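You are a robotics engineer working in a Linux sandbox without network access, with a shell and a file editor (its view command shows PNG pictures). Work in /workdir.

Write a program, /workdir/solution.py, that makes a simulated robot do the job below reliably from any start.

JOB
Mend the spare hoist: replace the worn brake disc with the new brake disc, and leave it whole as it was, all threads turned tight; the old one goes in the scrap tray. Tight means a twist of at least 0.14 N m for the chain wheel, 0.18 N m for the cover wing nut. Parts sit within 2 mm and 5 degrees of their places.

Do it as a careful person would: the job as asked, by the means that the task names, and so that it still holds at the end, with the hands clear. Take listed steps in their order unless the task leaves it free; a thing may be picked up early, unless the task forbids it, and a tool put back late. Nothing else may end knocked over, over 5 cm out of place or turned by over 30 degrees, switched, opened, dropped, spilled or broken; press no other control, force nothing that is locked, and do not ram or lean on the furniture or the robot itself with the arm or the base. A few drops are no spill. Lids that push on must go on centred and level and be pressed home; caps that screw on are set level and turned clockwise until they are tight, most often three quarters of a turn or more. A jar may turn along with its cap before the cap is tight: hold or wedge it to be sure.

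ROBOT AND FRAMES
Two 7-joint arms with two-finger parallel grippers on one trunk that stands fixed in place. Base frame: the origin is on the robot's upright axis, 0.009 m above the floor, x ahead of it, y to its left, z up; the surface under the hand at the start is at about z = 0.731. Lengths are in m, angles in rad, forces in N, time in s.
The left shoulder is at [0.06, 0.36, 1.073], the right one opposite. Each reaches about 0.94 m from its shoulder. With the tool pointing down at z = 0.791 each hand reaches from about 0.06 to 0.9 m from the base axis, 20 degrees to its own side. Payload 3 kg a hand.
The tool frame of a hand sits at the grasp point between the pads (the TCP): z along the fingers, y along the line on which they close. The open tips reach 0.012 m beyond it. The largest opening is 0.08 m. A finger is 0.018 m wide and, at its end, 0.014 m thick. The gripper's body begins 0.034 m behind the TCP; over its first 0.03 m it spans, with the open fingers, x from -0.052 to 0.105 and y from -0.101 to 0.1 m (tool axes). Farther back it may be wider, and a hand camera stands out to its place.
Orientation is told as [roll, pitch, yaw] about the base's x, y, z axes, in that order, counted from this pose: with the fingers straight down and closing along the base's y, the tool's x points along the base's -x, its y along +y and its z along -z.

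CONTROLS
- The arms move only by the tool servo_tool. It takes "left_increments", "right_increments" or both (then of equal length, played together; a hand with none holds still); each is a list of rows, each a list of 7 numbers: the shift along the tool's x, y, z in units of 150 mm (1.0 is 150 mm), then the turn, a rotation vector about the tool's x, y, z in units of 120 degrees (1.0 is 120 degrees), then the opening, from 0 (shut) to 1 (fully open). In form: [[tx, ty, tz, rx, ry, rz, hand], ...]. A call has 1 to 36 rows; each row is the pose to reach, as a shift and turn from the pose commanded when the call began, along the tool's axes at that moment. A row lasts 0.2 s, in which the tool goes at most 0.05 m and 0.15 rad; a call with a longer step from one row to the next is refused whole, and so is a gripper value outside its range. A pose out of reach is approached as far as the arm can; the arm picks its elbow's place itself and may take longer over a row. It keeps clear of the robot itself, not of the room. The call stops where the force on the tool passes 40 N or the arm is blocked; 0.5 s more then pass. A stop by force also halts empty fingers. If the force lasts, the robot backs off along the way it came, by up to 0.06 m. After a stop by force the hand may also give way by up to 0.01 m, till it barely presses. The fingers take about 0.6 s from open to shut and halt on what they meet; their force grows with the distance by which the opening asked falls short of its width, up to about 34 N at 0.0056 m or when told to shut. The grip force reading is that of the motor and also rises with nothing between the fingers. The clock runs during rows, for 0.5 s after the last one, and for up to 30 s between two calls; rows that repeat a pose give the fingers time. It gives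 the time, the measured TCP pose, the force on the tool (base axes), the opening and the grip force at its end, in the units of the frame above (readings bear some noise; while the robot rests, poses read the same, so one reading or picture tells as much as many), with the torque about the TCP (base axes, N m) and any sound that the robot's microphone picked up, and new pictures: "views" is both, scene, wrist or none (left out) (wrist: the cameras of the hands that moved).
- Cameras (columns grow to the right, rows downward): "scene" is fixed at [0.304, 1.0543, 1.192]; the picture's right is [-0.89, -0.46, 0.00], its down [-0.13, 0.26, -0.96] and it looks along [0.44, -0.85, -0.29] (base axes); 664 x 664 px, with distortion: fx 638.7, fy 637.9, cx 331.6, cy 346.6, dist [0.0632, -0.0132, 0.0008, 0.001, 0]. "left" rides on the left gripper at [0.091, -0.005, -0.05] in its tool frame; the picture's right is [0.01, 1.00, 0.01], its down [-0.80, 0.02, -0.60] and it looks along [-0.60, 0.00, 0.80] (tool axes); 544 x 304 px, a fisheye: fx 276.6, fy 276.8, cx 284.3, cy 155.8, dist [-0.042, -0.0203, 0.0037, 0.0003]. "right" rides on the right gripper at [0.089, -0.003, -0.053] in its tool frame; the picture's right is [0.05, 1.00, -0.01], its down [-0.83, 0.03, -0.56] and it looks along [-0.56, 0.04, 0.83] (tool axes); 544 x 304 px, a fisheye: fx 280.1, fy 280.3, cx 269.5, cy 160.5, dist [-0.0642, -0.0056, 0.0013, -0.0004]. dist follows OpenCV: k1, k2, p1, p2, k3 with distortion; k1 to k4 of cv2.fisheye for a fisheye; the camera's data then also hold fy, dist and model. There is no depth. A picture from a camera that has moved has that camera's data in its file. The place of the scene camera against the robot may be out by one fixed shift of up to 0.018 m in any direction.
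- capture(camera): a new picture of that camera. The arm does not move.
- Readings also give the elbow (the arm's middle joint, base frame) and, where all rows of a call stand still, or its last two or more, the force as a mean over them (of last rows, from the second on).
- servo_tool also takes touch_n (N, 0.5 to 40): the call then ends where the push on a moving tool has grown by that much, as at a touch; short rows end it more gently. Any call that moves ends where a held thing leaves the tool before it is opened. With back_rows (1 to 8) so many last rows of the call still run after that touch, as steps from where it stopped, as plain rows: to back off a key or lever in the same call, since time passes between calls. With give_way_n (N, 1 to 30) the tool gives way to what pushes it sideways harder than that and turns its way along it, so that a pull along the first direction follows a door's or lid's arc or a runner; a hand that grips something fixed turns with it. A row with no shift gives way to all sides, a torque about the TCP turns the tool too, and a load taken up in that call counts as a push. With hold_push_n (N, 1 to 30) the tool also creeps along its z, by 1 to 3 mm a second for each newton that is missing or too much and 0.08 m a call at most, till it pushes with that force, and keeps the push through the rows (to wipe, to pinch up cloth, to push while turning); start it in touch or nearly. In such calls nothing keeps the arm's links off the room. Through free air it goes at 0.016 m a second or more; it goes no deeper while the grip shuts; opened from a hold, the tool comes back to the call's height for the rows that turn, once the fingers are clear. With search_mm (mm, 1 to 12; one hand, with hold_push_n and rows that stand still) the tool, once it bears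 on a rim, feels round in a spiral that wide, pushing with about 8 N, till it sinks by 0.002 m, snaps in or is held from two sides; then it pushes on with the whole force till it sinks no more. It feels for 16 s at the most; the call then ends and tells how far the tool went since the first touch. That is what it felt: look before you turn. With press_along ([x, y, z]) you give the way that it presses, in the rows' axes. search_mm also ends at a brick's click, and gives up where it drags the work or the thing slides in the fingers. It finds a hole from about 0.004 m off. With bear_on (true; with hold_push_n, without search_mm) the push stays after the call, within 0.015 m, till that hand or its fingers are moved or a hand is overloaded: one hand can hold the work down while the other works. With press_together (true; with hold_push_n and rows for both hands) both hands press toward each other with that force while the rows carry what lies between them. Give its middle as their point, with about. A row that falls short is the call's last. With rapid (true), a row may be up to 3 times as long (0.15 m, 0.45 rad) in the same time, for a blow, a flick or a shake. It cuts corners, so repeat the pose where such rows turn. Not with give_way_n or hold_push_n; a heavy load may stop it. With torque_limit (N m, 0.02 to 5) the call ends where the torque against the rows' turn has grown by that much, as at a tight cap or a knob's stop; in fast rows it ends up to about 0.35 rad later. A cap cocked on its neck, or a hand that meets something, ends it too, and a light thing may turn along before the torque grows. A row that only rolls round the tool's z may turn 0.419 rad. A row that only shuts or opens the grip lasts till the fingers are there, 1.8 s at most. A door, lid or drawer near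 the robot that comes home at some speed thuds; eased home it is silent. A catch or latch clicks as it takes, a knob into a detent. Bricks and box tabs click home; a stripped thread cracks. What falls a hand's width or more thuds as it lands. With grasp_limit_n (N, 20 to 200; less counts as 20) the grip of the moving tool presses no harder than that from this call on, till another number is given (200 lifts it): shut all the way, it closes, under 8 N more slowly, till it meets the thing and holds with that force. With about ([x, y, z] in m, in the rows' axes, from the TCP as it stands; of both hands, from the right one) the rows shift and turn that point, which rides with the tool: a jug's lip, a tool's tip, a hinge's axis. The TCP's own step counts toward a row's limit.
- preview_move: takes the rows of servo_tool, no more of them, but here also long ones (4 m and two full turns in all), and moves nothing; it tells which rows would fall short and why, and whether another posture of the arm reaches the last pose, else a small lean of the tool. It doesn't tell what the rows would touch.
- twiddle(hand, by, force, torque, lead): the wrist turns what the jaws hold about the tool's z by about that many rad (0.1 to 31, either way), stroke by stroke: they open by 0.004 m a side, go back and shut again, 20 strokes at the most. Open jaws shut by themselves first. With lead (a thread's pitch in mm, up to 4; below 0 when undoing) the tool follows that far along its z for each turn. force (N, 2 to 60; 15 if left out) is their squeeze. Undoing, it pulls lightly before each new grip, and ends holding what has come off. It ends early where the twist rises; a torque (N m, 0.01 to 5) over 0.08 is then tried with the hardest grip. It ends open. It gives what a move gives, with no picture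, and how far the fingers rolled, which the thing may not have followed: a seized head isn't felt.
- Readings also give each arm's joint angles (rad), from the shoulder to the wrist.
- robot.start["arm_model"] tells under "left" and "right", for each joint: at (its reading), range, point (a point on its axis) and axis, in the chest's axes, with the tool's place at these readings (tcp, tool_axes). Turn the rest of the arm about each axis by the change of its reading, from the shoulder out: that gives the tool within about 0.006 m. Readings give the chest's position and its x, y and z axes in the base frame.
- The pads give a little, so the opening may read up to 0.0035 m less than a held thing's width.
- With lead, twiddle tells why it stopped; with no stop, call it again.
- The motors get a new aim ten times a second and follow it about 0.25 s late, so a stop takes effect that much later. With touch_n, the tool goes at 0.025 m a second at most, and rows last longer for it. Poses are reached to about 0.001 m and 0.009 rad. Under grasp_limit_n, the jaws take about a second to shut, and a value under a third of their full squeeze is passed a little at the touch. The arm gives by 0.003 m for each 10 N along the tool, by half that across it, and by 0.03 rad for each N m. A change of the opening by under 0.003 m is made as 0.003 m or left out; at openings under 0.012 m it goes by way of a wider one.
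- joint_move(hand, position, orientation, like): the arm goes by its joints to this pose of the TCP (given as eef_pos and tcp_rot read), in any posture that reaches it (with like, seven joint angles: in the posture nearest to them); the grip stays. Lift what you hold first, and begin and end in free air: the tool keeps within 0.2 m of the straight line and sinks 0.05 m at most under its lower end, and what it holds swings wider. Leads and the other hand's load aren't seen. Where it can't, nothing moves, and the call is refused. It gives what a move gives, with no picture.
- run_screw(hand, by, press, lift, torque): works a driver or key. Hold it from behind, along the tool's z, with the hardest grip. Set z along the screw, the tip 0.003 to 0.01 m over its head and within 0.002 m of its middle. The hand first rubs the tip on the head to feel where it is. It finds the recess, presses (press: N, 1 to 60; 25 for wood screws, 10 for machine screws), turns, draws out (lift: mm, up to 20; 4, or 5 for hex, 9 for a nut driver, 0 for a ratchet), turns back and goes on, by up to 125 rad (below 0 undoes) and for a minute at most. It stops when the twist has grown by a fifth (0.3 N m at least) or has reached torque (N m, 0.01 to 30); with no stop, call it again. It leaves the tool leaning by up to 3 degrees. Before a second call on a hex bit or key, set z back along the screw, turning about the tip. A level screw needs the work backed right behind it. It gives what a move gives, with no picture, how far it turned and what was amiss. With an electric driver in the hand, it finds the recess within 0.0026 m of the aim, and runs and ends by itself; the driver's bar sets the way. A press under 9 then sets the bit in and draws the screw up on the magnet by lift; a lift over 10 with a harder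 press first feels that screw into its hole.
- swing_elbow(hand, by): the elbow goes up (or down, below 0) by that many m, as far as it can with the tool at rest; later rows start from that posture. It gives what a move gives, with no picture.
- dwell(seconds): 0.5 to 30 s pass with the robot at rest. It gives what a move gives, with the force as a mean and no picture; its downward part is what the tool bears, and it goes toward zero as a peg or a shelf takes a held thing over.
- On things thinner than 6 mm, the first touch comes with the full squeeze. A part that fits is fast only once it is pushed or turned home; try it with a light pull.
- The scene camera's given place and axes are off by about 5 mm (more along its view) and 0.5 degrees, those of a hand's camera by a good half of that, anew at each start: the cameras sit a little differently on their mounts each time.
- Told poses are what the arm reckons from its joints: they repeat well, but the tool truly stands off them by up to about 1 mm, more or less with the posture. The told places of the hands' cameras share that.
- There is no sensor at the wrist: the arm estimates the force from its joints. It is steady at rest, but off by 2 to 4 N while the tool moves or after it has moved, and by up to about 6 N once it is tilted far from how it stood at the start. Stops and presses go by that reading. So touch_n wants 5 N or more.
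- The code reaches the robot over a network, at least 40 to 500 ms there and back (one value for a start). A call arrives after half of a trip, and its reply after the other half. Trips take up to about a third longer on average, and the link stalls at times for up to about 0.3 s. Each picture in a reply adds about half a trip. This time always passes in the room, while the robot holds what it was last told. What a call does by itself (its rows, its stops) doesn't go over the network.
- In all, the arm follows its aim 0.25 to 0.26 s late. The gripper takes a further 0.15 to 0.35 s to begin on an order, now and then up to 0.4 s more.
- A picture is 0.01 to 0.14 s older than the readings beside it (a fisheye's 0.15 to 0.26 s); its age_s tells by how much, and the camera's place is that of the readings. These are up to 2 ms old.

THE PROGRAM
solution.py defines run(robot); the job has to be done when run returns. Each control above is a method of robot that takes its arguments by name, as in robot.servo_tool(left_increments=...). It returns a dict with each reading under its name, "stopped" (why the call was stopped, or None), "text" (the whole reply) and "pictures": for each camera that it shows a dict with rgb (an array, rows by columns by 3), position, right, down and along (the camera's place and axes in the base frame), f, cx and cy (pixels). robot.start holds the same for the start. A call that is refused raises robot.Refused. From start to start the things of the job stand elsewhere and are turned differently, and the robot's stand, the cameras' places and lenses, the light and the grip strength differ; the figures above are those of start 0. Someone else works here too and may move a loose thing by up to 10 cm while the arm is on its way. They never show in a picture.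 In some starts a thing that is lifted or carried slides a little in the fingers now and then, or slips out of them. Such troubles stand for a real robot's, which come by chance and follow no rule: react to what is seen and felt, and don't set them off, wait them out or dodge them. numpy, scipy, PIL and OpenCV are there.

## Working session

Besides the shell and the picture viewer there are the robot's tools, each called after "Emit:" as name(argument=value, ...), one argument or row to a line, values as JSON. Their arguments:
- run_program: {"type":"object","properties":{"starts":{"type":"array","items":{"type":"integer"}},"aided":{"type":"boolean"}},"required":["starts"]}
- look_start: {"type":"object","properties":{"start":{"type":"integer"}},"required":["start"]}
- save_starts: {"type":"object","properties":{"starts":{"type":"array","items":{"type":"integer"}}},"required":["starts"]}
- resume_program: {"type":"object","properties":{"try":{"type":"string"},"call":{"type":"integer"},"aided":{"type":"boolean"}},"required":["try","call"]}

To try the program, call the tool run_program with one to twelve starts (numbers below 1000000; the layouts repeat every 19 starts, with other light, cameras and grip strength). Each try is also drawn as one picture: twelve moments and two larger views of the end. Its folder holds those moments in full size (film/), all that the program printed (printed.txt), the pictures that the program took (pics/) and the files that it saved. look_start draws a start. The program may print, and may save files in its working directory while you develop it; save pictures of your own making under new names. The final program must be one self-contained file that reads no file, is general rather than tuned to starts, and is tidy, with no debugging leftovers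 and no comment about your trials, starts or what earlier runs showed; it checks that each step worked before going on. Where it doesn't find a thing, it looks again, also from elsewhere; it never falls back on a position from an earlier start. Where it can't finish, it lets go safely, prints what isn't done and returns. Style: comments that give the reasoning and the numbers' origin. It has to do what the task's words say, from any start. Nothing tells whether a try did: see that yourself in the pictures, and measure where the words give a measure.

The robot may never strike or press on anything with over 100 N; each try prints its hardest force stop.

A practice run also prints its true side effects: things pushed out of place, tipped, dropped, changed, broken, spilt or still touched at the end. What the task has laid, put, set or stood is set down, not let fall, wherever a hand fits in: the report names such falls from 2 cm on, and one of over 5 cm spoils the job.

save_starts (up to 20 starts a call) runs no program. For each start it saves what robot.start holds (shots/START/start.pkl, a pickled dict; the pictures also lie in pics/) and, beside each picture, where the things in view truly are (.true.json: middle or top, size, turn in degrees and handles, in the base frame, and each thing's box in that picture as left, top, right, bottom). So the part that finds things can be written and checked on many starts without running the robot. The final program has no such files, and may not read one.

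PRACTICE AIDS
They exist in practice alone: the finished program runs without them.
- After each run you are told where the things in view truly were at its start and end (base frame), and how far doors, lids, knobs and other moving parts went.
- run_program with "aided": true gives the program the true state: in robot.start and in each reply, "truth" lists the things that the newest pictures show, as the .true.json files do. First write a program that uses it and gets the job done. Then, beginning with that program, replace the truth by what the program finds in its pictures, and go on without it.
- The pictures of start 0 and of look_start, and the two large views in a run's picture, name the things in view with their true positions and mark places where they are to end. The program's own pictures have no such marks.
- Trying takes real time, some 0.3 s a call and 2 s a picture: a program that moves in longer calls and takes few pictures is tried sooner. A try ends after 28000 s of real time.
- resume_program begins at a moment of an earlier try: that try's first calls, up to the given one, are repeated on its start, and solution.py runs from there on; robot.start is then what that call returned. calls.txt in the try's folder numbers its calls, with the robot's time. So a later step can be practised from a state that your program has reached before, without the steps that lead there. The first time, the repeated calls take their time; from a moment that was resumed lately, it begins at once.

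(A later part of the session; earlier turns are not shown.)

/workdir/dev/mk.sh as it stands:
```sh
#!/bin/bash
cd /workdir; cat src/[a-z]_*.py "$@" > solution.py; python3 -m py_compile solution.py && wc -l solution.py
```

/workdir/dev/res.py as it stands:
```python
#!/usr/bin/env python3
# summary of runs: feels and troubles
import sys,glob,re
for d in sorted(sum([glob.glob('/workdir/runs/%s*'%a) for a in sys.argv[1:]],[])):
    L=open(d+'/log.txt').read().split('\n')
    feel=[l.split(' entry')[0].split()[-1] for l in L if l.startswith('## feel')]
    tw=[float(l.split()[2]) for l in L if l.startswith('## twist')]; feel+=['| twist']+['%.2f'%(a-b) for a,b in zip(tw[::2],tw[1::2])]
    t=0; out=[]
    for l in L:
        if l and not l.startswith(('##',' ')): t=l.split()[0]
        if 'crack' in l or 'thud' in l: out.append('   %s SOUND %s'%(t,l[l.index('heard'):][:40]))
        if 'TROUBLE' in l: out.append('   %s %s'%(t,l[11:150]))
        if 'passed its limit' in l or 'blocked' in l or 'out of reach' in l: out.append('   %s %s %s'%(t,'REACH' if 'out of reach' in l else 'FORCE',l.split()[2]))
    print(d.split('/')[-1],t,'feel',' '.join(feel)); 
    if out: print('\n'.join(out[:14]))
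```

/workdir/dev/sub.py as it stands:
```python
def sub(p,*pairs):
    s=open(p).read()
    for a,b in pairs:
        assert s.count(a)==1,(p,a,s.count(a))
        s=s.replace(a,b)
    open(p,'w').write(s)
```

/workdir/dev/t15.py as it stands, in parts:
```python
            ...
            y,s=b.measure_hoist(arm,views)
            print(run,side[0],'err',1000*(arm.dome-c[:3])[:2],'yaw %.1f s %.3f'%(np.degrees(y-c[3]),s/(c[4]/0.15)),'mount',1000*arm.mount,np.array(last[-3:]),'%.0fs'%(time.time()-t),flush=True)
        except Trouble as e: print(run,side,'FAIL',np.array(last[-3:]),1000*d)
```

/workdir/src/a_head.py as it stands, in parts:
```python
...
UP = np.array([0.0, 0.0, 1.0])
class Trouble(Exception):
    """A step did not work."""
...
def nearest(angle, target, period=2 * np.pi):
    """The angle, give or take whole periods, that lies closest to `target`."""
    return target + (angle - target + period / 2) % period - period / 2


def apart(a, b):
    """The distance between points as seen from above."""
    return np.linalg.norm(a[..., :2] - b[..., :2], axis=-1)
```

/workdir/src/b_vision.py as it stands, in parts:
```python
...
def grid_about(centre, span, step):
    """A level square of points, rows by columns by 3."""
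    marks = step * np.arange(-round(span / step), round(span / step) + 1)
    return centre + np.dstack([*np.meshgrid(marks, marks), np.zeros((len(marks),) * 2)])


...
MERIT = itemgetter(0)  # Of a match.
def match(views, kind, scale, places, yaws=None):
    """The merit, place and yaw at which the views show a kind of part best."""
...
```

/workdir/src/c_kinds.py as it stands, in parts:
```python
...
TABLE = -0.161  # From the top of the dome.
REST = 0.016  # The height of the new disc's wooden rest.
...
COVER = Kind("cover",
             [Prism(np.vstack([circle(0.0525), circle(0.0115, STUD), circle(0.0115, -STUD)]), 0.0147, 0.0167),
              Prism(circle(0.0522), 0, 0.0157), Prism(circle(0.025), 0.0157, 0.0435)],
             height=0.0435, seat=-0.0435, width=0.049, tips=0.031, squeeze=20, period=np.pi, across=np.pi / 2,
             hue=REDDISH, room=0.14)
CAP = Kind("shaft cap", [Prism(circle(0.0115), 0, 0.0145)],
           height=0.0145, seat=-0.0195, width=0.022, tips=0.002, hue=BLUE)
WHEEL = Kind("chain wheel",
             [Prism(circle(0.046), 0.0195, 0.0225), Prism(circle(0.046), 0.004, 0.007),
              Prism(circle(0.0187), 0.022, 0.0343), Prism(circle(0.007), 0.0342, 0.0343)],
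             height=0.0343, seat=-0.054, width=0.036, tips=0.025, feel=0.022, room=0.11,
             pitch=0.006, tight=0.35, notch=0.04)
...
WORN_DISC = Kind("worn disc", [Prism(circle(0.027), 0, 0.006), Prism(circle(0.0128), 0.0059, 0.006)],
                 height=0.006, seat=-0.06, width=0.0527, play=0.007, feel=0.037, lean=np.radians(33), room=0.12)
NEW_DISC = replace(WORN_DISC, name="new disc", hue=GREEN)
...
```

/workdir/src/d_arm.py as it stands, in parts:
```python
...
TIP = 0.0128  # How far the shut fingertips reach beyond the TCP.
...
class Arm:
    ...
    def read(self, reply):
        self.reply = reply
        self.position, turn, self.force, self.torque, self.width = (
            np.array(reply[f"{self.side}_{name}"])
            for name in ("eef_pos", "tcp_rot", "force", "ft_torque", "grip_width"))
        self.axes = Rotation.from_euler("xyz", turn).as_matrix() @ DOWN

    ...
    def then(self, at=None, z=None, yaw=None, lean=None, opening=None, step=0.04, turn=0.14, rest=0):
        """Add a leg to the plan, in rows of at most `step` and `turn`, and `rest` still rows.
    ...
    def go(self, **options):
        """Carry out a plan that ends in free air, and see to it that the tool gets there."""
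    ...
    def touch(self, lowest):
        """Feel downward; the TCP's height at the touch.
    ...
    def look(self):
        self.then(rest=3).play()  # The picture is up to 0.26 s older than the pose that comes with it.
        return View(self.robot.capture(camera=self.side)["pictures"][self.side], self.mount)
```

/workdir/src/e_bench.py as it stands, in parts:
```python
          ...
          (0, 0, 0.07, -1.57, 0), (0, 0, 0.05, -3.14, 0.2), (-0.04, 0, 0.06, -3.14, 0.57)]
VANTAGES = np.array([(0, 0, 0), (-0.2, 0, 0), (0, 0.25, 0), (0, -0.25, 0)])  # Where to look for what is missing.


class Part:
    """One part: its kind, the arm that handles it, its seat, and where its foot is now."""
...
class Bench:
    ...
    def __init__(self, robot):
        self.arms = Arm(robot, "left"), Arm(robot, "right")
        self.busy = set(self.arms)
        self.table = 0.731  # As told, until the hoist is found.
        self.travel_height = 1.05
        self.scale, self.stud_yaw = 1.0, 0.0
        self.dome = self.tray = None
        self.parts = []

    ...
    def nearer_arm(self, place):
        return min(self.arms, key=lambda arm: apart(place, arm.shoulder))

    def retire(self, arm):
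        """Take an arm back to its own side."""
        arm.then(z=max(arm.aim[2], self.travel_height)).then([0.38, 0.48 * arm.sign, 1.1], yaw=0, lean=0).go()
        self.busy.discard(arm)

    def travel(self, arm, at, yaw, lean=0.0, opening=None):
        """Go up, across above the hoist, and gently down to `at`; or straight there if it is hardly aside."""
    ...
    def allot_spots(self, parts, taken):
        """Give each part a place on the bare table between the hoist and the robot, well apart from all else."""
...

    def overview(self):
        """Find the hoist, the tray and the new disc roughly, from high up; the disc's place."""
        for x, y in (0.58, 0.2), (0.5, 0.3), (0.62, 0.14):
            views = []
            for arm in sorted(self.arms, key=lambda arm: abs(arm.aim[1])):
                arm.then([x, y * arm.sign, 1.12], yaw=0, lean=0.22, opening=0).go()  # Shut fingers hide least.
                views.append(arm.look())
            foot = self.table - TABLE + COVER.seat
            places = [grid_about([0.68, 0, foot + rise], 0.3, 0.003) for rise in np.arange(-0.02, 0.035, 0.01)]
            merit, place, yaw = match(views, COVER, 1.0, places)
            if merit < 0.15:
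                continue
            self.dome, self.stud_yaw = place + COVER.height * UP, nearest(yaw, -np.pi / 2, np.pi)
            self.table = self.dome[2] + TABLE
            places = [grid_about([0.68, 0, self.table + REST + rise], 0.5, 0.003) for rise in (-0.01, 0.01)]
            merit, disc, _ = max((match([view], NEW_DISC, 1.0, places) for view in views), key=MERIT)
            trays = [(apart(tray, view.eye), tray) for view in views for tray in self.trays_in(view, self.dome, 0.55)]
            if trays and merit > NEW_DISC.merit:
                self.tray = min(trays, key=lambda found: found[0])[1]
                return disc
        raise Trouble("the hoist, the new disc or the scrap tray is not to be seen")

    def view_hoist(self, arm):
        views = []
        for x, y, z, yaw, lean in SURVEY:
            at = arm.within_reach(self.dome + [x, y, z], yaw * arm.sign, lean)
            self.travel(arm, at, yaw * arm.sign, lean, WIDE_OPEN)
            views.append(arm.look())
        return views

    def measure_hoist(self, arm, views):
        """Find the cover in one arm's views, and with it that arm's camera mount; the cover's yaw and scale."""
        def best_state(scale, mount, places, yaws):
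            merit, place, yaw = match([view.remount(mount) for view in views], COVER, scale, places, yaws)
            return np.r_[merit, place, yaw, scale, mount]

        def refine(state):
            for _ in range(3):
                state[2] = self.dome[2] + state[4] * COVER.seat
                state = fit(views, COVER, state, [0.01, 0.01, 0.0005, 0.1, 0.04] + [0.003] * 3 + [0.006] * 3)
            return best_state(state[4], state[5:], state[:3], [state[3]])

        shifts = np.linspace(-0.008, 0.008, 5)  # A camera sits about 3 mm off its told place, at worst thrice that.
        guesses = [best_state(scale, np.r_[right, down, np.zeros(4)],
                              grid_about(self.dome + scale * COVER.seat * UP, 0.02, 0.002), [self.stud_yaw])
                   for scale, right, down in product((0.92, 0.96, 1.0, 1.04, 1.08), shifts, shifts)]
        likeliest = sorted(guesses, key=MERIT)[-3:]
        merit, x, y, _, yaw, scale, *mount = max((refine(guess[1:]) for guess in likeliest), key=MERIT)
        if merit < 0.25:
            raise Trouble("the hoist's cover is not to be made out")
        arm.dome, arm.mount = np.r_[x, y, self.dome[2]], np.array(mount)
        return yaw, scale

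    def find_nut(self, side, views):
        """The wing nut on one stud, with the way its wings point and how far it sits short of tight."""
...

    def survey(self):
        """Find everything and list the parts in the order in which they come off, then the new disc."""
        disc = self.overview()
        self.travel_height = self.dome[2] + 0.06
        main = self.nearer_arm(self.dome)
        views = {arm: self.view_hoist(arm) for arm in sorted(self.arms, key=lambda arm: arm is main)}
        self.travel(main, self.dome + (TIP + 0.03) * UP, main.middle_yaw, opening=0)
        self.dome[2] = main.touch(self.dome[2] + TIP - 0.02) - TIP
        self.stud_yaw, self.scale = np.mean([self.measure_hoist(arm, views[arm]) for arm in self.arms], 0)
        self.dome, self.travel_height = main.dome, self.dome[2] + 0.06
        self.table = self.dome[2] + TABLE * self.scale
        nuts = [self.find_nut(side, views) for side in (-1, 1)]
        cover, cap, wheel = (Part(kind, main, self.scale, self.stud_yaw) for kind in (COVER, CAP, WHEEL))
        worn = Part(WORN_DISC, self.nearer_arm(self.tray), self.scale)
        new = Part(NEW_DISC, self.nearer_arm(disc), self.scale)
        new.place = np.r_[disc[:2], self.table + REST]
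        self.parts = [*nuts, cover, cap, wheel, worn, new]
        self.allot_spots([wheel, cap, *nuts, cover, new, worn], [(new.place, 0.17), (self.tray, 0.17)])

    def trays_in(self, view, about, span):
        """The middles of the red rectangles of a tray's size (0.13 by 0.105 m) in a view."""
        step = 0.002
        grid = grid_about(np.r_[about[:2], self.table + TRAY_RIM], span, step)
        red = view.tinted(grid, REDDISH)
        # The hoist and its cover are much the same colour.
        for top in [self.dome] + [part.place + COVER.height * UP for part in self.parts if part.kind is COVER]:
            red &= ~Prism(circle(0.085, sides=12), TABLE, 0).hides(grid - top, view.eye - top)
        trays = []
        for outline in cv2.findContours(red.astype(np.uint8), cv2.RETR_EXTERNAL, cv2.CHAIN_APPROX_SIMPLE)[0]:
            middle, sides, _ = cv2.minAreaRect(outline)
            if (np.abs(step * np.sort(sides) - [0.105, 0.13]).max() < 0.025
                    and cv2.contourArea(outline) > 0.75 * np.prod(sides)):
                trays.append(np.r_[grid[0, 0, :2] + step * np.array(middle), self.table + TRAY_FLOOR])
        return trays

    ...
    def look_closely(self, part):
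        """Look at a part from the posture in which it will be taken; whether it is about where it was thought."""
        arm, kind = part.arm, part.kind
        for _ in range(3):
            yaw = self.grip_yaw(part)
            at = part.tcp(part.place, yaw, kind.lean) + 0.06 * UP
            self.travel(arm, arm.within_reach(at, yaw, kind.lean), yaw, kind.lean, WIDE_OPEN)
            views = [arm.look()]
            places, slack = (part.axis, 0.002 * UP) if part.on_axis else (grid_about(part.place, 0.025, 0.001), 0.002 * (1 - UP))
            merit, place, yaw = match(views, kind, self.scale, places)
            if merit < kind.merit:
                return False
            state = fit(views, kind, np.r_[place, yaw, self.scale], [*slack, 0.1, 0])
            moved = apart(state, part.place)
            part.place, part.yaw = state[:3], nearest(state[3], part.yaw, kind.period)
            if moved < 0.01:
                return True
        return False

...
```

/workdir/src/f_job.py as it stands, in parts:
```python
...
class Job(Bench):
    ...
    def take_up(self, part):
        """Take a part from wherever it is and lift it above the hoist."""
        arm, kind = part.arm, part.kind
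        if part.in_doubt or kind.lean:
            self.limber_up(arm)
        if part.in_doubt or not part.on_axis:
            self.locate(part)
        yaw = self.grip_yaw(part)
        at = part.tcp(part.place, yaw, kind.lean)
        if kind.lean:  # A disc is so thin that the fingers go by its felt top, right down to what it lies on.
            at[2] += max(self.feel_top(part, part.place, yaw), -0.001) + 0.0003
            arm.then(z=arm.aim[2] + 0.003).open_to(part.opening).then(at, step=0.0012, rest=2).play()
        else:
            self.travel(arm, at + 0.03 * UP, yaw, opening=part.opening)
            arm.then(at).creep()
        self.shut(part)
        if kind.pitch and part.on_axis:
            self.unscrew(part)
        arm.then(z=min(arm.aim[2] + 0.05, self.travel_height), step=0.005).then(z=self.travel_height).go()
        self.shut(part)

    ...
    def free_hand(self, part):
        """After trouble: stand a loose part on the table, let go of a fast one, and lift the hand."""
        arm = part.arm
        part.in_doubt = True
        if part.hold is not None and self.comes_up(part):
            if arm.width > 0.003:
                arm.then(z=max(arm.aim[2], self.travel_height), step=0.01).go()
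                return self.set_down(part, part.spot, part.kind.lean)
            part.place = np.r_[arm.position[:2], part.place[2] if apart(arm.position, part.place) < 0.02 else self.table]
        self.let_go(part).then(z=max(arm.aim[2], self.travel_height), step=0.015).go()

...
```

```bash
cd /workdir && python3 - <<'E'
import sys; sys.path.insert(0,'dev')
from sub import sub
sub('src/e_bench.py',
('''        likeliest = sorted(guesses, key=MERIT)[-3:]
        merit, x, y, _, yaw, scale, *mount = max((refine(guess[1:]) for guess in likeliest), key=MERIT)
        if merit < 0.25:
            raise Trouble("the hoist's cover is not to be made out")
        arm.dome, arm.mount = np.r_[x, y, self.dome[2]], np.array(mount)
        return yaw, scale
''','''        for guess in sorted(guesses, key=MERIT, reverse=True)[:10]:
            merit, x, y, _, yaw, scale, *mount = refine(guess[1:])
            if merit > 0.33:  # The cover's own edges give about 0.5, wrong ones half of that at most.
                arm.dome, arm.mount = np.r_[x, y, self.dome[2]], np.array(mount)
                return yaw, scale
        raise Trouble("the hoist's cover is not to be made out")
'''))
sub('dev/t15.py',("        try:\n","        last.clear()\n        try:\n"),("np.array(last[-3:]),'%.0fs'","np.array(last[125:]),'%.0fs'"),("np.array(last[-3:]),1000*d","np.array(last[125:]),1000*d"))
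E
export OMP_NUM_THREADS=1 OPENBLAS_NUM_THREADS=1
(python3 dev/t15.py 1 1 runs/029* > /tmp/a.txt 2>&1 &  python3 dev/t15.py 2 1 runs/032* > /tmp/b.txt 2>&1; wait); cat /tmp/a.txt /tmp/b.txt
```

```text
029_start1 l err [-0.03 -0.6 ] yaw -0.5 s 1.003 mount [  0.87   1.58   2.11 -10.77   5.57   5.57] [0.46] 7s
029_start1 r err [-0.13 -0.29] yaw -0.3 s 1.001 mount [-6.12  1.53  1.01 -6.1  -0.94 -1.91] [0.12 0.48] 9s
029_start10 l err [-0.3   0.12] yaw 0.3 s 0.998 mount [-0.74  1.89  2.2  -8.63 -1.24  0.01] [0.49] 7s
029_start10 r err [-0.51 -0.31] yaw 0.3 s 1.002 mount [ 0.89  0.68  2.39 -3.64  0.57 -0.98] [0.51] 7s
029_start11 l err [0.52 0.27] yaw 0.1 s 0.999 mount [-3.07  2.19 -3.4  -5.18  0.16  3.96] [0.48] 7s
029_start11 r err [ 0.29 -0.17] yaw 0.2 s 1.000 mount [ 3.61 -2.07 -0.07  0.04  0.79 -2.94] [0.52] 7s
029_start4 l err [-0.15 -0.15] yaw -0.2 s 1.003 mount [-1.5  -4.53 -1.72 -6.83  9.24 -4.  ] [0.15 0.2  0.48] 11s
029_start4 r err [-0.19  0.09] yaw -0.3 s 0.999 mount [-0.87  6.22  8.53 -1.55 -2.55  2.39] [0.52] 6s
029_start6 l err [-0.78 -0.36] yaw 0.2 s 0.994 mount [-9.68 -4.62  5.97 -3.15 -1.07  1.59] [0.07 0.49] 10s
029_start6 r err [-0.71 -0.04] yaw 0.2 s 0.994 mount [ 4.   -0.06  0.09 -1.18 -7.54  3.22] [0.13 0.47] 10s
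029_start7 l err [ 0.27 -0.15] yaw -0.1 s 0.995 mount [ 5.63 -3.67  1.06 -5.05  8.48  0.48] [0.14 0.47] 9s
029_start7 r err [ 0.34 -0.3 ] yaw 0.3 s 0.989 mount [ 2.96  3.5  -3.02 -0.95 -0.95  3.18] [0.51] 7s
029_start8 l err [0.26 0.02] yaw -0.5 s 0.997 mount [-2.39 -3.51  1.09 -1.97  1.67 -0.43] [0.51] 8s
029_start8 r err [ 0.08 -0.2 ] yaw -0.6 s 1.001 mount [-1.64 -7.25 -4.1  -7.51 -4.03  0.81] [0.07 0.07 0.23 0.54] 14s
029_start9 l err [-0.44 -0.49] yaw 0.4 s 1.000 mount [ 1.62 -2.6  -3.49 -6.58 -1.43  1.04] [0.5] 6s
029_start9 r err [-0.22 -0.15] yaw 0.3 s 0.998 mount [-4.08 -0.06 -2.93 -2.43  8.89 -2.99] [0.24 0.48] 9s
032_start0 l err [0.3  0.89] yaw 0.3 s 1.006 mount [ 1.65 -2.18 -1.89 -7.05  3.13 10.4 ] [0.47] 8s
032_start0 r err [-0.73 -0.03] yaw 0.4 s 0.996 mount [ -8.5    6.28   8.77 -11.6   -2.12   3.77] [0.02 0.24 0.5 ] 13s
032_start12 l err [0.97 0.66] yaw -0.1 s 1.005 mount [-0.97  3.16  1.44 -3.54 -5.69 -0.05] [0.46] 8s
032_start12 r err [-0.3   0.04] yaw 0.1 s 0.997 mount [-1.16  3.38 -7.42 -6.27  3.68 -4.77] [0.48] 8s
032_start13 l err [-0.45 -0.63] yaw -0.3 s 0.998 mount [-0.2  -1.43 -2.86 -2.9   0.52  1.23] [0.47] 6s
032_start13 r err [-0.24  0.12] yaw -0.3 s 1.001 mount [ 0.19  5.08 -0.99 -1.3  -1.35 -3.66] [0.43] 7s
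032_start14 l err [-0.44  0.54] yaw 0.2 s 1.002 mount [ 0.25 -1.7   6.97 -4.45 -2.99  4.5 ] [0.47] 6s
032_start14 r err [-0.62  0.76] yaw 0.5 s 0.998 mount [ 0.5   1.49  0.52 -1.14 -2.81 -0.68] [0.48] 7s
032_start15 l err [-0.45 -0.22] yaw 0.2 s 0.993 mount [-2.23  7.26 14.78 -3.6  -4.17  0.18] [0.47] 6s
032_start15 r err [ 0.41 -1.41] yaw 0.2 s 0.993 mount [-2.79 -5.8   2.43 -5.95 -3.31  7.08] [0.07 0.51] 9s
032_start16 l err [-0.64  0.15] yaw -0.7 s 0.996 mount [ 3.21 -1.08  8.05 -0.49  5.72 -1.44] [0.15 0.48] 10s
032_start16 r err [-0.47 -0.2 ] yaw -0.4 s 0.994 mount [  5.45  -2.54   1.96 -10.76   3.31  -1.73] [0.53] 8s
032_start17 l err [-0.09 -0.58] yaw -0.3 s 1.005 mount [ -2.46   0.4  -11.92  -3.81  -6.81   3.69] [0.49] 8s
032_start17 r err [ 0.08 -0.05] yaw -0.2 s 1.003 mount [-0.54  1.38  8.8  -5.27 -0.49  2.38] [0.49] 8s
032_start18 l err [-0.36 -0.76] yaw -0.3 s 0.996 mount [ -0.23  -4.55  -3.54 -11.51   1.98  -3.28] [0.51] 7s
032_start18 r err [-0.11 -0.29] yaw -0.4 s 0.997 mount [-2.23 -0.27  1.26 -6.38  5.88  5.35] [0.12 0.54] 8s
```

```bash
cd /workdir && python3 - <<'E'
import sys; sys.path.insert(0,'dev')
from sub import sub
s=open('src/e_bench.py').read()
a=s.index("    def overview(self):"); b=s.index("    def view_hoist(self, arm):")
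s=s[:a]+'''    def overview(self, x, y):
        """Find the hoist, the tray and the new disc roughly, with both hands high up; the disc's place."""
        self.busy, views = set(self.arms), []
        for arm in sorted(self.arms, key=lambda arm: abs(arm.aim[1])):
            arm.then([x, y * arm.sign, 1.12], yaw=0, lean=0.22, opening=0).go()  # Shut fingers hide least.
            views.append(arm.look())
        foot = TOLD_TABLE - TABLE + COVER.seat
        places = [grid_about([0.68, 0, foot + rise], 0.3, 0.003) for rise in np.arange(-0.02, 0.035, 0.01)]
        merit, place, yaw = match(views, COVER, 1.0, places)
        if merit < 0.15:
            raise Trouble("the hoist is not to be seen")
        self.dome, self.stud_yaw = place + COVER.height * UP, nearest(yaw, -np.pi / 2, np.pi)
        self.table, self.travel_height = self.dome[2] + TABLE, self.dome[2] + HEADROOM
        trays = [(apart(tray, view.eye), tray) for view in views for tray in self.trays_in(view, self.dome, 0.55)]
        if not trays:
            raise Trouble("the scrap tray is not to be seen")
        self.tray = min(trays, key=lambda found: found[0])[1]
        places = [grid_about([0.68, 0, self.table + REST + rise], 0.5, 0.003) for rise in (-0.01, 0.01)]
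        merit, disc, _ = max((match([view], NEW_DISC, 1.0, places) for view in views), key=MERIT)
        if merit < NEW_DISC.merit:
            raise Trouble("the new disc is not to be seen")
        return disc

'''+s[b:]
a=s.index("    def survey(self):"); b=s.index("    def trays_in(self")
s=s[:a]+'''    def list_parts(self, disc):
        """Measure the hoist and list its parts in the order in which they come off, then the new disc."""
        main = self.nearer_arm(self.dome)
        views = {arm: self.view_hoist(arm) for arm in sorted(self.arms, key=lambda arm: arm is main)}
        self.travel(main, self.dome + (TIP + 0.03) * UP, main.middle_yaw, opening=0)
        self.dome[2] = main.touch(self.dome[2] + TIP - 0.02) - TIP
        self.travel_height = self.dome[2] + HEADROOM
        main.then(z=self.travel_height).go()
        self.stud_yaw, self.scale = np.mean([self.measure_hoist(arm, views[arm]) for arm in self.arms], 0)
        self.dome, self.table = main.dome, self.dome[2] + TABLE * self.scale
        nuts = [self.find_nut(side, views) for side in (-1, 1)]
        cover, cap, wheel = (Part(kind, main, self.scale, self.stud_yaw) for kind in (COVER, CAP, WHEEL))
        worn = Part(WORN_DISC, self.nearer_arm(self.tray), self.scale)
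        new = Part(NEW_DISC, self.nearer_arm(disc), self.scale)
        new.place = np.r_[disc[:2], self.table + REST]
        self.parts = [*nuts, cover, cap, wheel, worn, new]
        self.allot_spots([wheel, cap, *nuts, cover, new, worn], [(new.place, 0.17), (self.tray, 0.17)])

    def survey(self):
        """Find everything, beginning anew from another lookout if something is missing."""
        for lookout in LOOKOUTS:
            try:
                return self.list_parts(self.overview(*lookout))
            except Trouble as trouble:
                print(f"Looking again, as {trouble}.")
            for arm in self.arms:
                self.retire(arm)
        raise Trouble("the things for the job were not all found")

'''+s[b:]
open('src/e_bench.py','w').write(s)
sub('src/e_bench.py',
('''VANTAGES = np''','''LOOKOUTS = (0.58, 0.2), (0.5, 0.3), (0.62, 0.14), (0.55, 0.24)  # For the left hand; mirrored for the right.
VANTAGES = np'''),
('''  # Where to look for what is missing.
''','''  # Where to look for what is missing.
TOLD_TABLE = 0.731  # Good to a centimetre.
HEADROOM = 0.06  # With the TCP this far over the dome, any held part clears the hoist.
'''),
('''        self.table = 0.731  # As told, until the hoist is found.
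''',''),
("self.dome = self.tray = None","self.table = self.dome = self.tray = None"),
('''            places, slack = (part.axis, 0.002 * UP) if part.on_axis else (grid_about(part.place, 0.025, 0.001), 0.002 * (1 - UP))
''','''            places, free = (part.axis, UP) if part.on_axis else (grid_about(part.place, 0.025, 0.001), 1 - UP)
'''),
("[*slack, 0.1, 0])","[*0.002 * free, 0.1, 0])"),
)
sub('src/f_job.py',
("# A disc is so thin that the fingers go by its felt top, right down to what it lies on.","# A disc is so thin that the fingers go by its felt top, to just above what it lies on."),
('''            part.place = np.r_[arm.position[:2], part.place[2] if apart(arm.position, part.place) < 0.02 else self.table]
''','''            stayed = apart(arm.position, part.place) < 0.02
            part.place = np.r_[arm.position[:2], part.place[2] if stayed else self.table]
'''))
E
dev/mk.sh dev/log2.py; awk 'length>120{print FILENAME": "FNR": "length}' src/*.py
```

```text
1085 solution.py
```

Emit:
run_program(
  starts=[15,14,17,10,2,5],
  aided=true,
)

```text
start 15: the program ran to its end; ended at 1446 s after 632 calls; force stops 0; side effects: none; picture: runs/033_start15/film.png
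truly, at the start (base frame, m): bronze backing ring middle [0.693, -0.058, 0.83], turned -92.0 degrees; ratchet middle [0.693, -0.058, 0.837], turned -92.0 degrees; new brake disc middle [0.575, 0.196, 0.758], turned 45.0 degrees; hoist cover middle [0.693, -0.058, 0.881], turned -92.0 degrees; chain wheel middle [0.693, -0.058, 0.866], turned -92.0 degrees; cover wing nut middle [0.695, 0.007, 0.887], turned 92.0 degrees; cover wing nut middle [0.691, -0.124, 0.885], turned -92.0 degrees; worn brake disc middle [0.693, -0.058, 0.845], turned -92.0 degrees; hoist scrap top [0.822, -0.346, 0.741], turned -85.0 degrees; disc rest middle [0.575, 0.196, 0.746], turned -135.0 degrees
truly, at the end (base frame, m): bronze backing ring middle [0.693, -0.058, 0.83], turned -92.0 degrees; ratchet middle [0.693, -0.058, 0.837], turned -92.0 degrees; new brake disc middle [0.692, -0.058, 0.845], turned 31.0 degrees; hoist cover middle [0.694, -0.058, 0.881], turned -92.0 degrees; chain wheel middle [0.693, -0.058, 0.866], turned 39.0 degrees; cover wing nut middle [0.695, 0.007, 0.885], turned 52.0 degrees; cover wing nut middle [0.691, -0.124, 0.885], turned -17.0 degrees; worn brake disc middle [0.824, -0.345, 0.744], turned -119.0 degrees; hoist scrap top [0.822, -0.346, 0.741], turned -85.0 degrees
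The hoist is mended.

start 14: the program ran to its end; ended at 1811 s after 684 calls; force stops 0; side effects: none; picture: runs/033_start14/film.png
truly, at the start (base frame, m): bronze backing ring middle [0.728, 0.088, 0.839], turned -97.0 degrees; ratchet middle [0.728, 0.088, 0.847], turned -97.0 degrees; new brake disc middle [0.798, 0.233, 0.767], turned -127.0 degrees; hoist cover middle [0.728, 0.088, 0.891], turned -97.0 degrees; chain wheel middle [0.728, 0.088, 0.875], turned -97.0 degrees; cover wing nut middle [0.735, 0.154, 0.895], turned -133.0 degrees; cover wing nut middle [0.72, 0.023, 0.897], turned -38.0 degrees; worn brake disc middle [0.728, 0.088, 0.854], turned -97.0 degrees; hoist scrap top [0.757, -0.297, 0.751], turned -143.0 degrees; disc rest middle [0.803, 0.235, 0.755], turned -106.0 degrees
truly, at the end (base frame, m): bronze backing ring middle [0.728, 0.088, 0.839], turned -97.0 degrees; ratchet middle [0.728, 0.088, 0.847], turned -97.0 degrees; new brake disc middle [0.728, 0.089, 0.854], turned -57.0 degrees; hoist cover middle [0.728, 0.088, 0.891], turned -96.0 degrees; chain wheel middle [0.728, 0.088, 0.875], turned 20.0 degrees; cover wing nut middle [0.735, 0.154, 0.894], turned 95.0 degrees; cover wing nut middle [0.72, 0.023, 0.894], turned 78.0 degrees; worn brake disc middle [0.758, -0.295, 0.754], turned -115.0 degrees; hoist scrap top [0.757, -0.297, 0.751], turned -143.0 degrees
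The hoist is mended.

start 17: the program ran to its end; ended at 1494 s after 678 calls; force stops 0; side effects: none; picture: runs/033_start17/film.png
truly, at the start (base frame, m): bronze backing ring middle [0.724, -0.003, 0.83], turned -97.0 degrees; ratchet middle [0.724, -0.003, 0.837], turned -97.0 degrees; new brake disc middle [0.725, 0.228, 0.759], turned -88.0 degrees; hoist cover middle [0.724, -0.003, 0.879], turned -97.0 degrees; chain wheel middle [0.724, -0.003, 0.864], turned -97.0 degrees; cover wing nut middle [0.732, 0.06, 0.885], turned 165.0 degrees; cover wing nut middle [0.716, -0.067, 0.883], turned -97.0 degrees; worn brake disc middle [0.724, -0.003, 0.844], turned -97.0 degrees; hoist scrap top [0.806, -0.294, 0.744], turned -98.0 degrees; disc rest middle [0.73, 0.229, 0.748], turned -69.0 degrees
truly, at the end (base frame, m): bronze backing ring middle [0.724, -0.003, 0.83], turned -97.0 degrees; ratchet middle [0.724, -0.003, 0.837], turned -97.0 degrees; new brake disc middle [0.724, -0.004, 0.844], turned -113.0 degrees; hoist cover middle [0.725, -0.004, 0.879], turned -97.0 degrees; chain wheel middle [0.724, -0.003, 0.864], turned 162.0 degrees; cover wing nut middle [0.732, 0.06, 0.883], turned 73.0 degrees; cover wing nut middle [0.716, -0.067, 0.883], turned -148.0 degrees; worn brake disc middle [0.808, -0.293, 0.747], turned -114.0 degrees; hoist scrap top [0.806, -0.294, 0.744], turned -98.0 degrees
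Trouble with the wing nut: it slipped out of the left hand.
Trouble with the wing nut: it slipped out of the left hand.
The hoist is mended.

start 10: the program ran to its end; ended at 1510 s after 682 calls; force stops 0; side effects: none; picture: runs/033_start10/film.png
truly, at the start (base frame, m): bronze backing ring middle [0.656, 0.036, 0.841], turned -86.0 degrees; ratchet middle [0.656, 0.036, 0.849], turned -86.0 degrees; new brake disc middle [0.585, 0.251, 0.767], turned -128.0 degrees; hoist cover middle [0.656, 0.036, 0.893], turned -86.0 degrees; chain wheel middle [0.656, 0.036, 0.877], turned -86.0 degrees; cover wing nut middle [0.651, 0.101, 0.899], turned -63.0 degrees; cover wing nut middle [0.661, -0.03, 0.898], turned 50.0 degrees; worn brake disc middle [0.656, 0.036, 0.856], turned -86.0 degrees; hoist scrap top [0.702, -0.219, 0.752], turned -76.0 degrees; disc rest middle [0.583, 0.255, 0.756], turned -115.0 degrees; scrap tray middle [0.702, -0.219, 0.762], turned -76.0 degrees
truly, at the end (base frame, m): bronze backing ring middle [0.656, 0.036, 0.841], turned -86.0 degrees; ratchet middle [0.656, 0.036, 0.849], turned -86.0 degrees; new brake disc middle [0.656, 0.036, 0.856], turned -142.0 degrees; hoist cover middle [0.657, 0.036, 0.893], turned -86.0 degrees; chain wheel middle [0.656, 0.036, 0.877], turned 110.0 degrees; cover wing nut middle [0.651, 0.101, 0.896], turned 66.0 degrees; cover wing nut middle [0.661, -0.03, 0.896], turned 11.0 degrees; worn brake disc middle [0.702, -0.218, 0.755], turned -107.0 degrees; hoist scrap top [0.702, -0.219, 0.752], turned -76.0 degrees
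Trouble with the chain wheel: it slipped out of the left hand.
Trouble with the wing nut: it slipped out of the left hand.
The hoist is mended.

start 2: the program ran to its end; ended at 1619 s after 636 calls; force stops 0; side effects: none; picture: runs/033_start2/film.png
truly, at the start (base frame, m): bronze backing ring middle [0.704, 0.059, 0.82], turned -89.0 degrees; ratchet middle [0.704, 0.059, 0.827], turned -89.0 degrees; new brake disc middle [0.734, 0.224, 0.752], turned -74.0 degrees; hoist cover middle [0.704, 0.059, 0.869], turned -89.0 degrees; chain wheel middle [0.704, 0.059, 0.854], turned -89.0 degrees; cover wing nut middle [0.703, 0.121, 0.873], turned -95.0 degrees; cover wing nut middle [0.705, -0.003, 0.873], turned -41.0 degrees; worn brake disc middle [0.704, 0.059, 0.834], turned -89.0 degrees; hoist scrap top [0.594, -0.226, 0.737], turned -107.0 degrees; scrap tray middle [0.594, -0.226, 0.748], turned -107.0 degrees
truly, at the end (base frame, m): bronze backing ring middle [0.704, 0.059, 0.82], turned -89.0 degrees; ratchet middle [0.704, 0.059, 0.827], turned -89.0 degrees; new brake disc middle [0.704, 0.059, 0.834], turned -39.0 degrees; hoist cover middle [0.704, 0.059, 0.869], turned -89.0 degrees; chain wheel middle [0.704, 0.059, 0.854], turned 27.0 degrees; cover wing nut middle [0.703, 0.121, 0.872], turned -32.0 degrees; cover wing nut middle [0.705, -0.003, 0.872], turned -65.0 degrees; worn brake disc middle [0.596, -0.226, 0.74], turned -120.0 degrees; hoist scrap top [0.595, -0.226, 0.737], turned -107.0 degrees
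Trouble with the new disc: the left hand met something on its way.
Trouble with the new disc: the left hand cannot reach [0.733 0.225 0.782].
Trouble with the new disc: the left hand met something on its way.
The hoist is mended.

start 5: the program ran to its end; ended at 1429 s after 661 calls; force stops 0; side effects: none; picture: runs/033_start5/film.png
truly, at the start (base frame, m): bronze backing ring middle [0.747, -0.075, 0.829], turned -96.0 degrees; ratchet middle [0.747, -0.075, 0.836], turned -96.0 degrees; new brake disc middle [0.848, 0.182, 0.76], turned 49.0 degrees; hoist cover middle [0.747, -0.075, 0.877], turned -96.0 degrees; chain wheel middle [0.747, -0.075, 0.862], turned -96.0 degrees; cover wing nut middle [0.753, -0.013, 0.88], turned -96.0 degrees; cover wing nut middle [0.74, -0.136, 0.88], turned -96.0 degrees; hoist scrap top [0.795, -0.31, 0.746], turned -94.0 degrees
truly, at the end (base frame, m): bronze backing ring middle [0.747, -0.075, 0.829], turned -96.0 degrees; ratchet middle [0.747, -0.075, 0.836], turned -96.0 degrees; new brake disc middle [0.747, -0.075, 0.843], turned 26.0 degrees; hoist cover middle [0.747, -0.074, 0.877], turned -96.0 degrees; chain wheel middle [0.747, -0.075, 0.862], turned 114.0 degrees; cover wing nut middle [0.753, -0.013, 0.88], turned -73.0 degrees; cover wing nut middle [0.74, -0.136, 0.88], turned -79.0 degrees; worn brake disc middle [0.796, -0.31, 0.749], turned -116.0 degrees; hoist scrap top [0.795, -0.31, 0.746], turned -94.0 degrees
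Looking again, as the scrap tray is not to be seen.
Looking again, as the scrap tray is not to be seen.
The hoist is mended.
```

```bash
cd /workdir; dev/res.py 033; cat dev/tw.py dev/lg.sh
```

```text
033_start10 1510 feel -0.3 -0.4 0.1 -0.1 1.3 0.2 0.1 -0.2 -0.3 | twist 0.16 0.48 0.53 0.69 0.40 0.73
   780 screw_on/take_up/take_stop it slipped out of the left hand
   1055 SOUND heard: thud'] [('nut', 0.518, 0.131, 0.7
   1055 start_thread/slip_on/travel/take_stop it slipped out of the left hand
033_start14 1811 feel 0.1 1.0 0.2 -0.0 1.4 0.2 0.1 -0.0 -0.2 | twist 0.35 0.29 0.13 -0.01 0.41 0.21 0.48 0.66 0.46 0.63
033_start15 1446 feel 0.0 0.7 -0.7 -0.1 1.3 0.1 0.4 -1.0 1.0 | twist 0.01 0.52 0.24 0.46 0.80 0.60
033_start17 1494 feel 0.7 1.1 0.0 0.2 1.2 0.2 0.1 -0.2 0.2 | twist 0.53 0.41 0.50 0.70 0.16 0.39 0.68
   241 SOUND heard: thud'] [('nut', 0.535, -0.114, 0.
   241 set_down/travel/creep/take_stop it slipped out of the left hand
   1022 SOUND heard: thud'] [('nut', 0.538, -0.114, 0.
   1022 screw_on/take_up/take_stop it slipped out of the left hand
033_start2 1619 feel 0.4 -0.3 0.2 0.0 1.4 0.2 0.0 -0.1 0.2 | twist 0.43 0.34 0.39 0.73 0.42 0.55
   752 take_up/feel_top/travel/creep the left hand met something on its way
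   785 take_up/feel_top/travel/creep the left hand cannot reach [0.733 0.225 0.782]
   816 take_up/feel_top/travel/creep the left hand met something on its way
033_start5 1429 feel 0.4 -0.5 -0.3 0.4 1.7 0.3 0.5 0.2 0.1 | twist 0.50 0.48 0.61 0.39 0.61
   6 survey/overview the scrap tray is not to be seen
   24 survey/overview the scrap tray is not to be seen
#!/usr/bin/env python3
import sys,re,glob
for d in sys.argv[2:]:
    L=open('/workdir/runs/%s/log.txt'%d).read().split('\n'); print(d); k=0; tw=[]; y=None; out=[]
    want=[int(c) for c in sys.argv[1]]
    for l in L:
        if 'screw_on' in l:
            m=re.findall(r"\('(wheel|nut)', [-\d.]+, [-\d.]+, ([\d.]+), ([-\d.]+)",l); m=[x for x in m if float(x[1])>0.8 and (x[0]=='wheel')==(k==0)]
            if m: y=m[0][2]
            if 'turn_to' in l:
                out.append('%s%.0f/%s w%s'%('+' if 'twists' in l else '',float(re.search(r'r=\[.*?, .*?, (.*?)\]',l)[1])*57.3,y,re.search(r'w=0.0(\d+)',l)[1]))
        if l.startswith('## twist'):
            tw.append(float(l.split()[2]))
            if len(tw)%2==0: out.append('[%.2f-%.2f]'%tuple(tw[-2:]))
        if l.startswith('## feel') and ('wheel' in l or 'nut' in l):
            i=[n for n,o in enumerate(out) if o[0]=='+'][0]
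            if k in want: print('  ',' '.join(out[max(i-2,0):]))
            out=[]; k+=1
#!/bin/bash
# lg.sh run from to
awk -v a=$2 -v b=$3 '$1!="##"{t=$1} t>=a && t<=b' /workdir/runs/$1/log.txt | grep -v '^  ' | sed 's/it sank and bears.*the comm/SANK/; s/, /,/g' | cut -c1-${4:-230}
```

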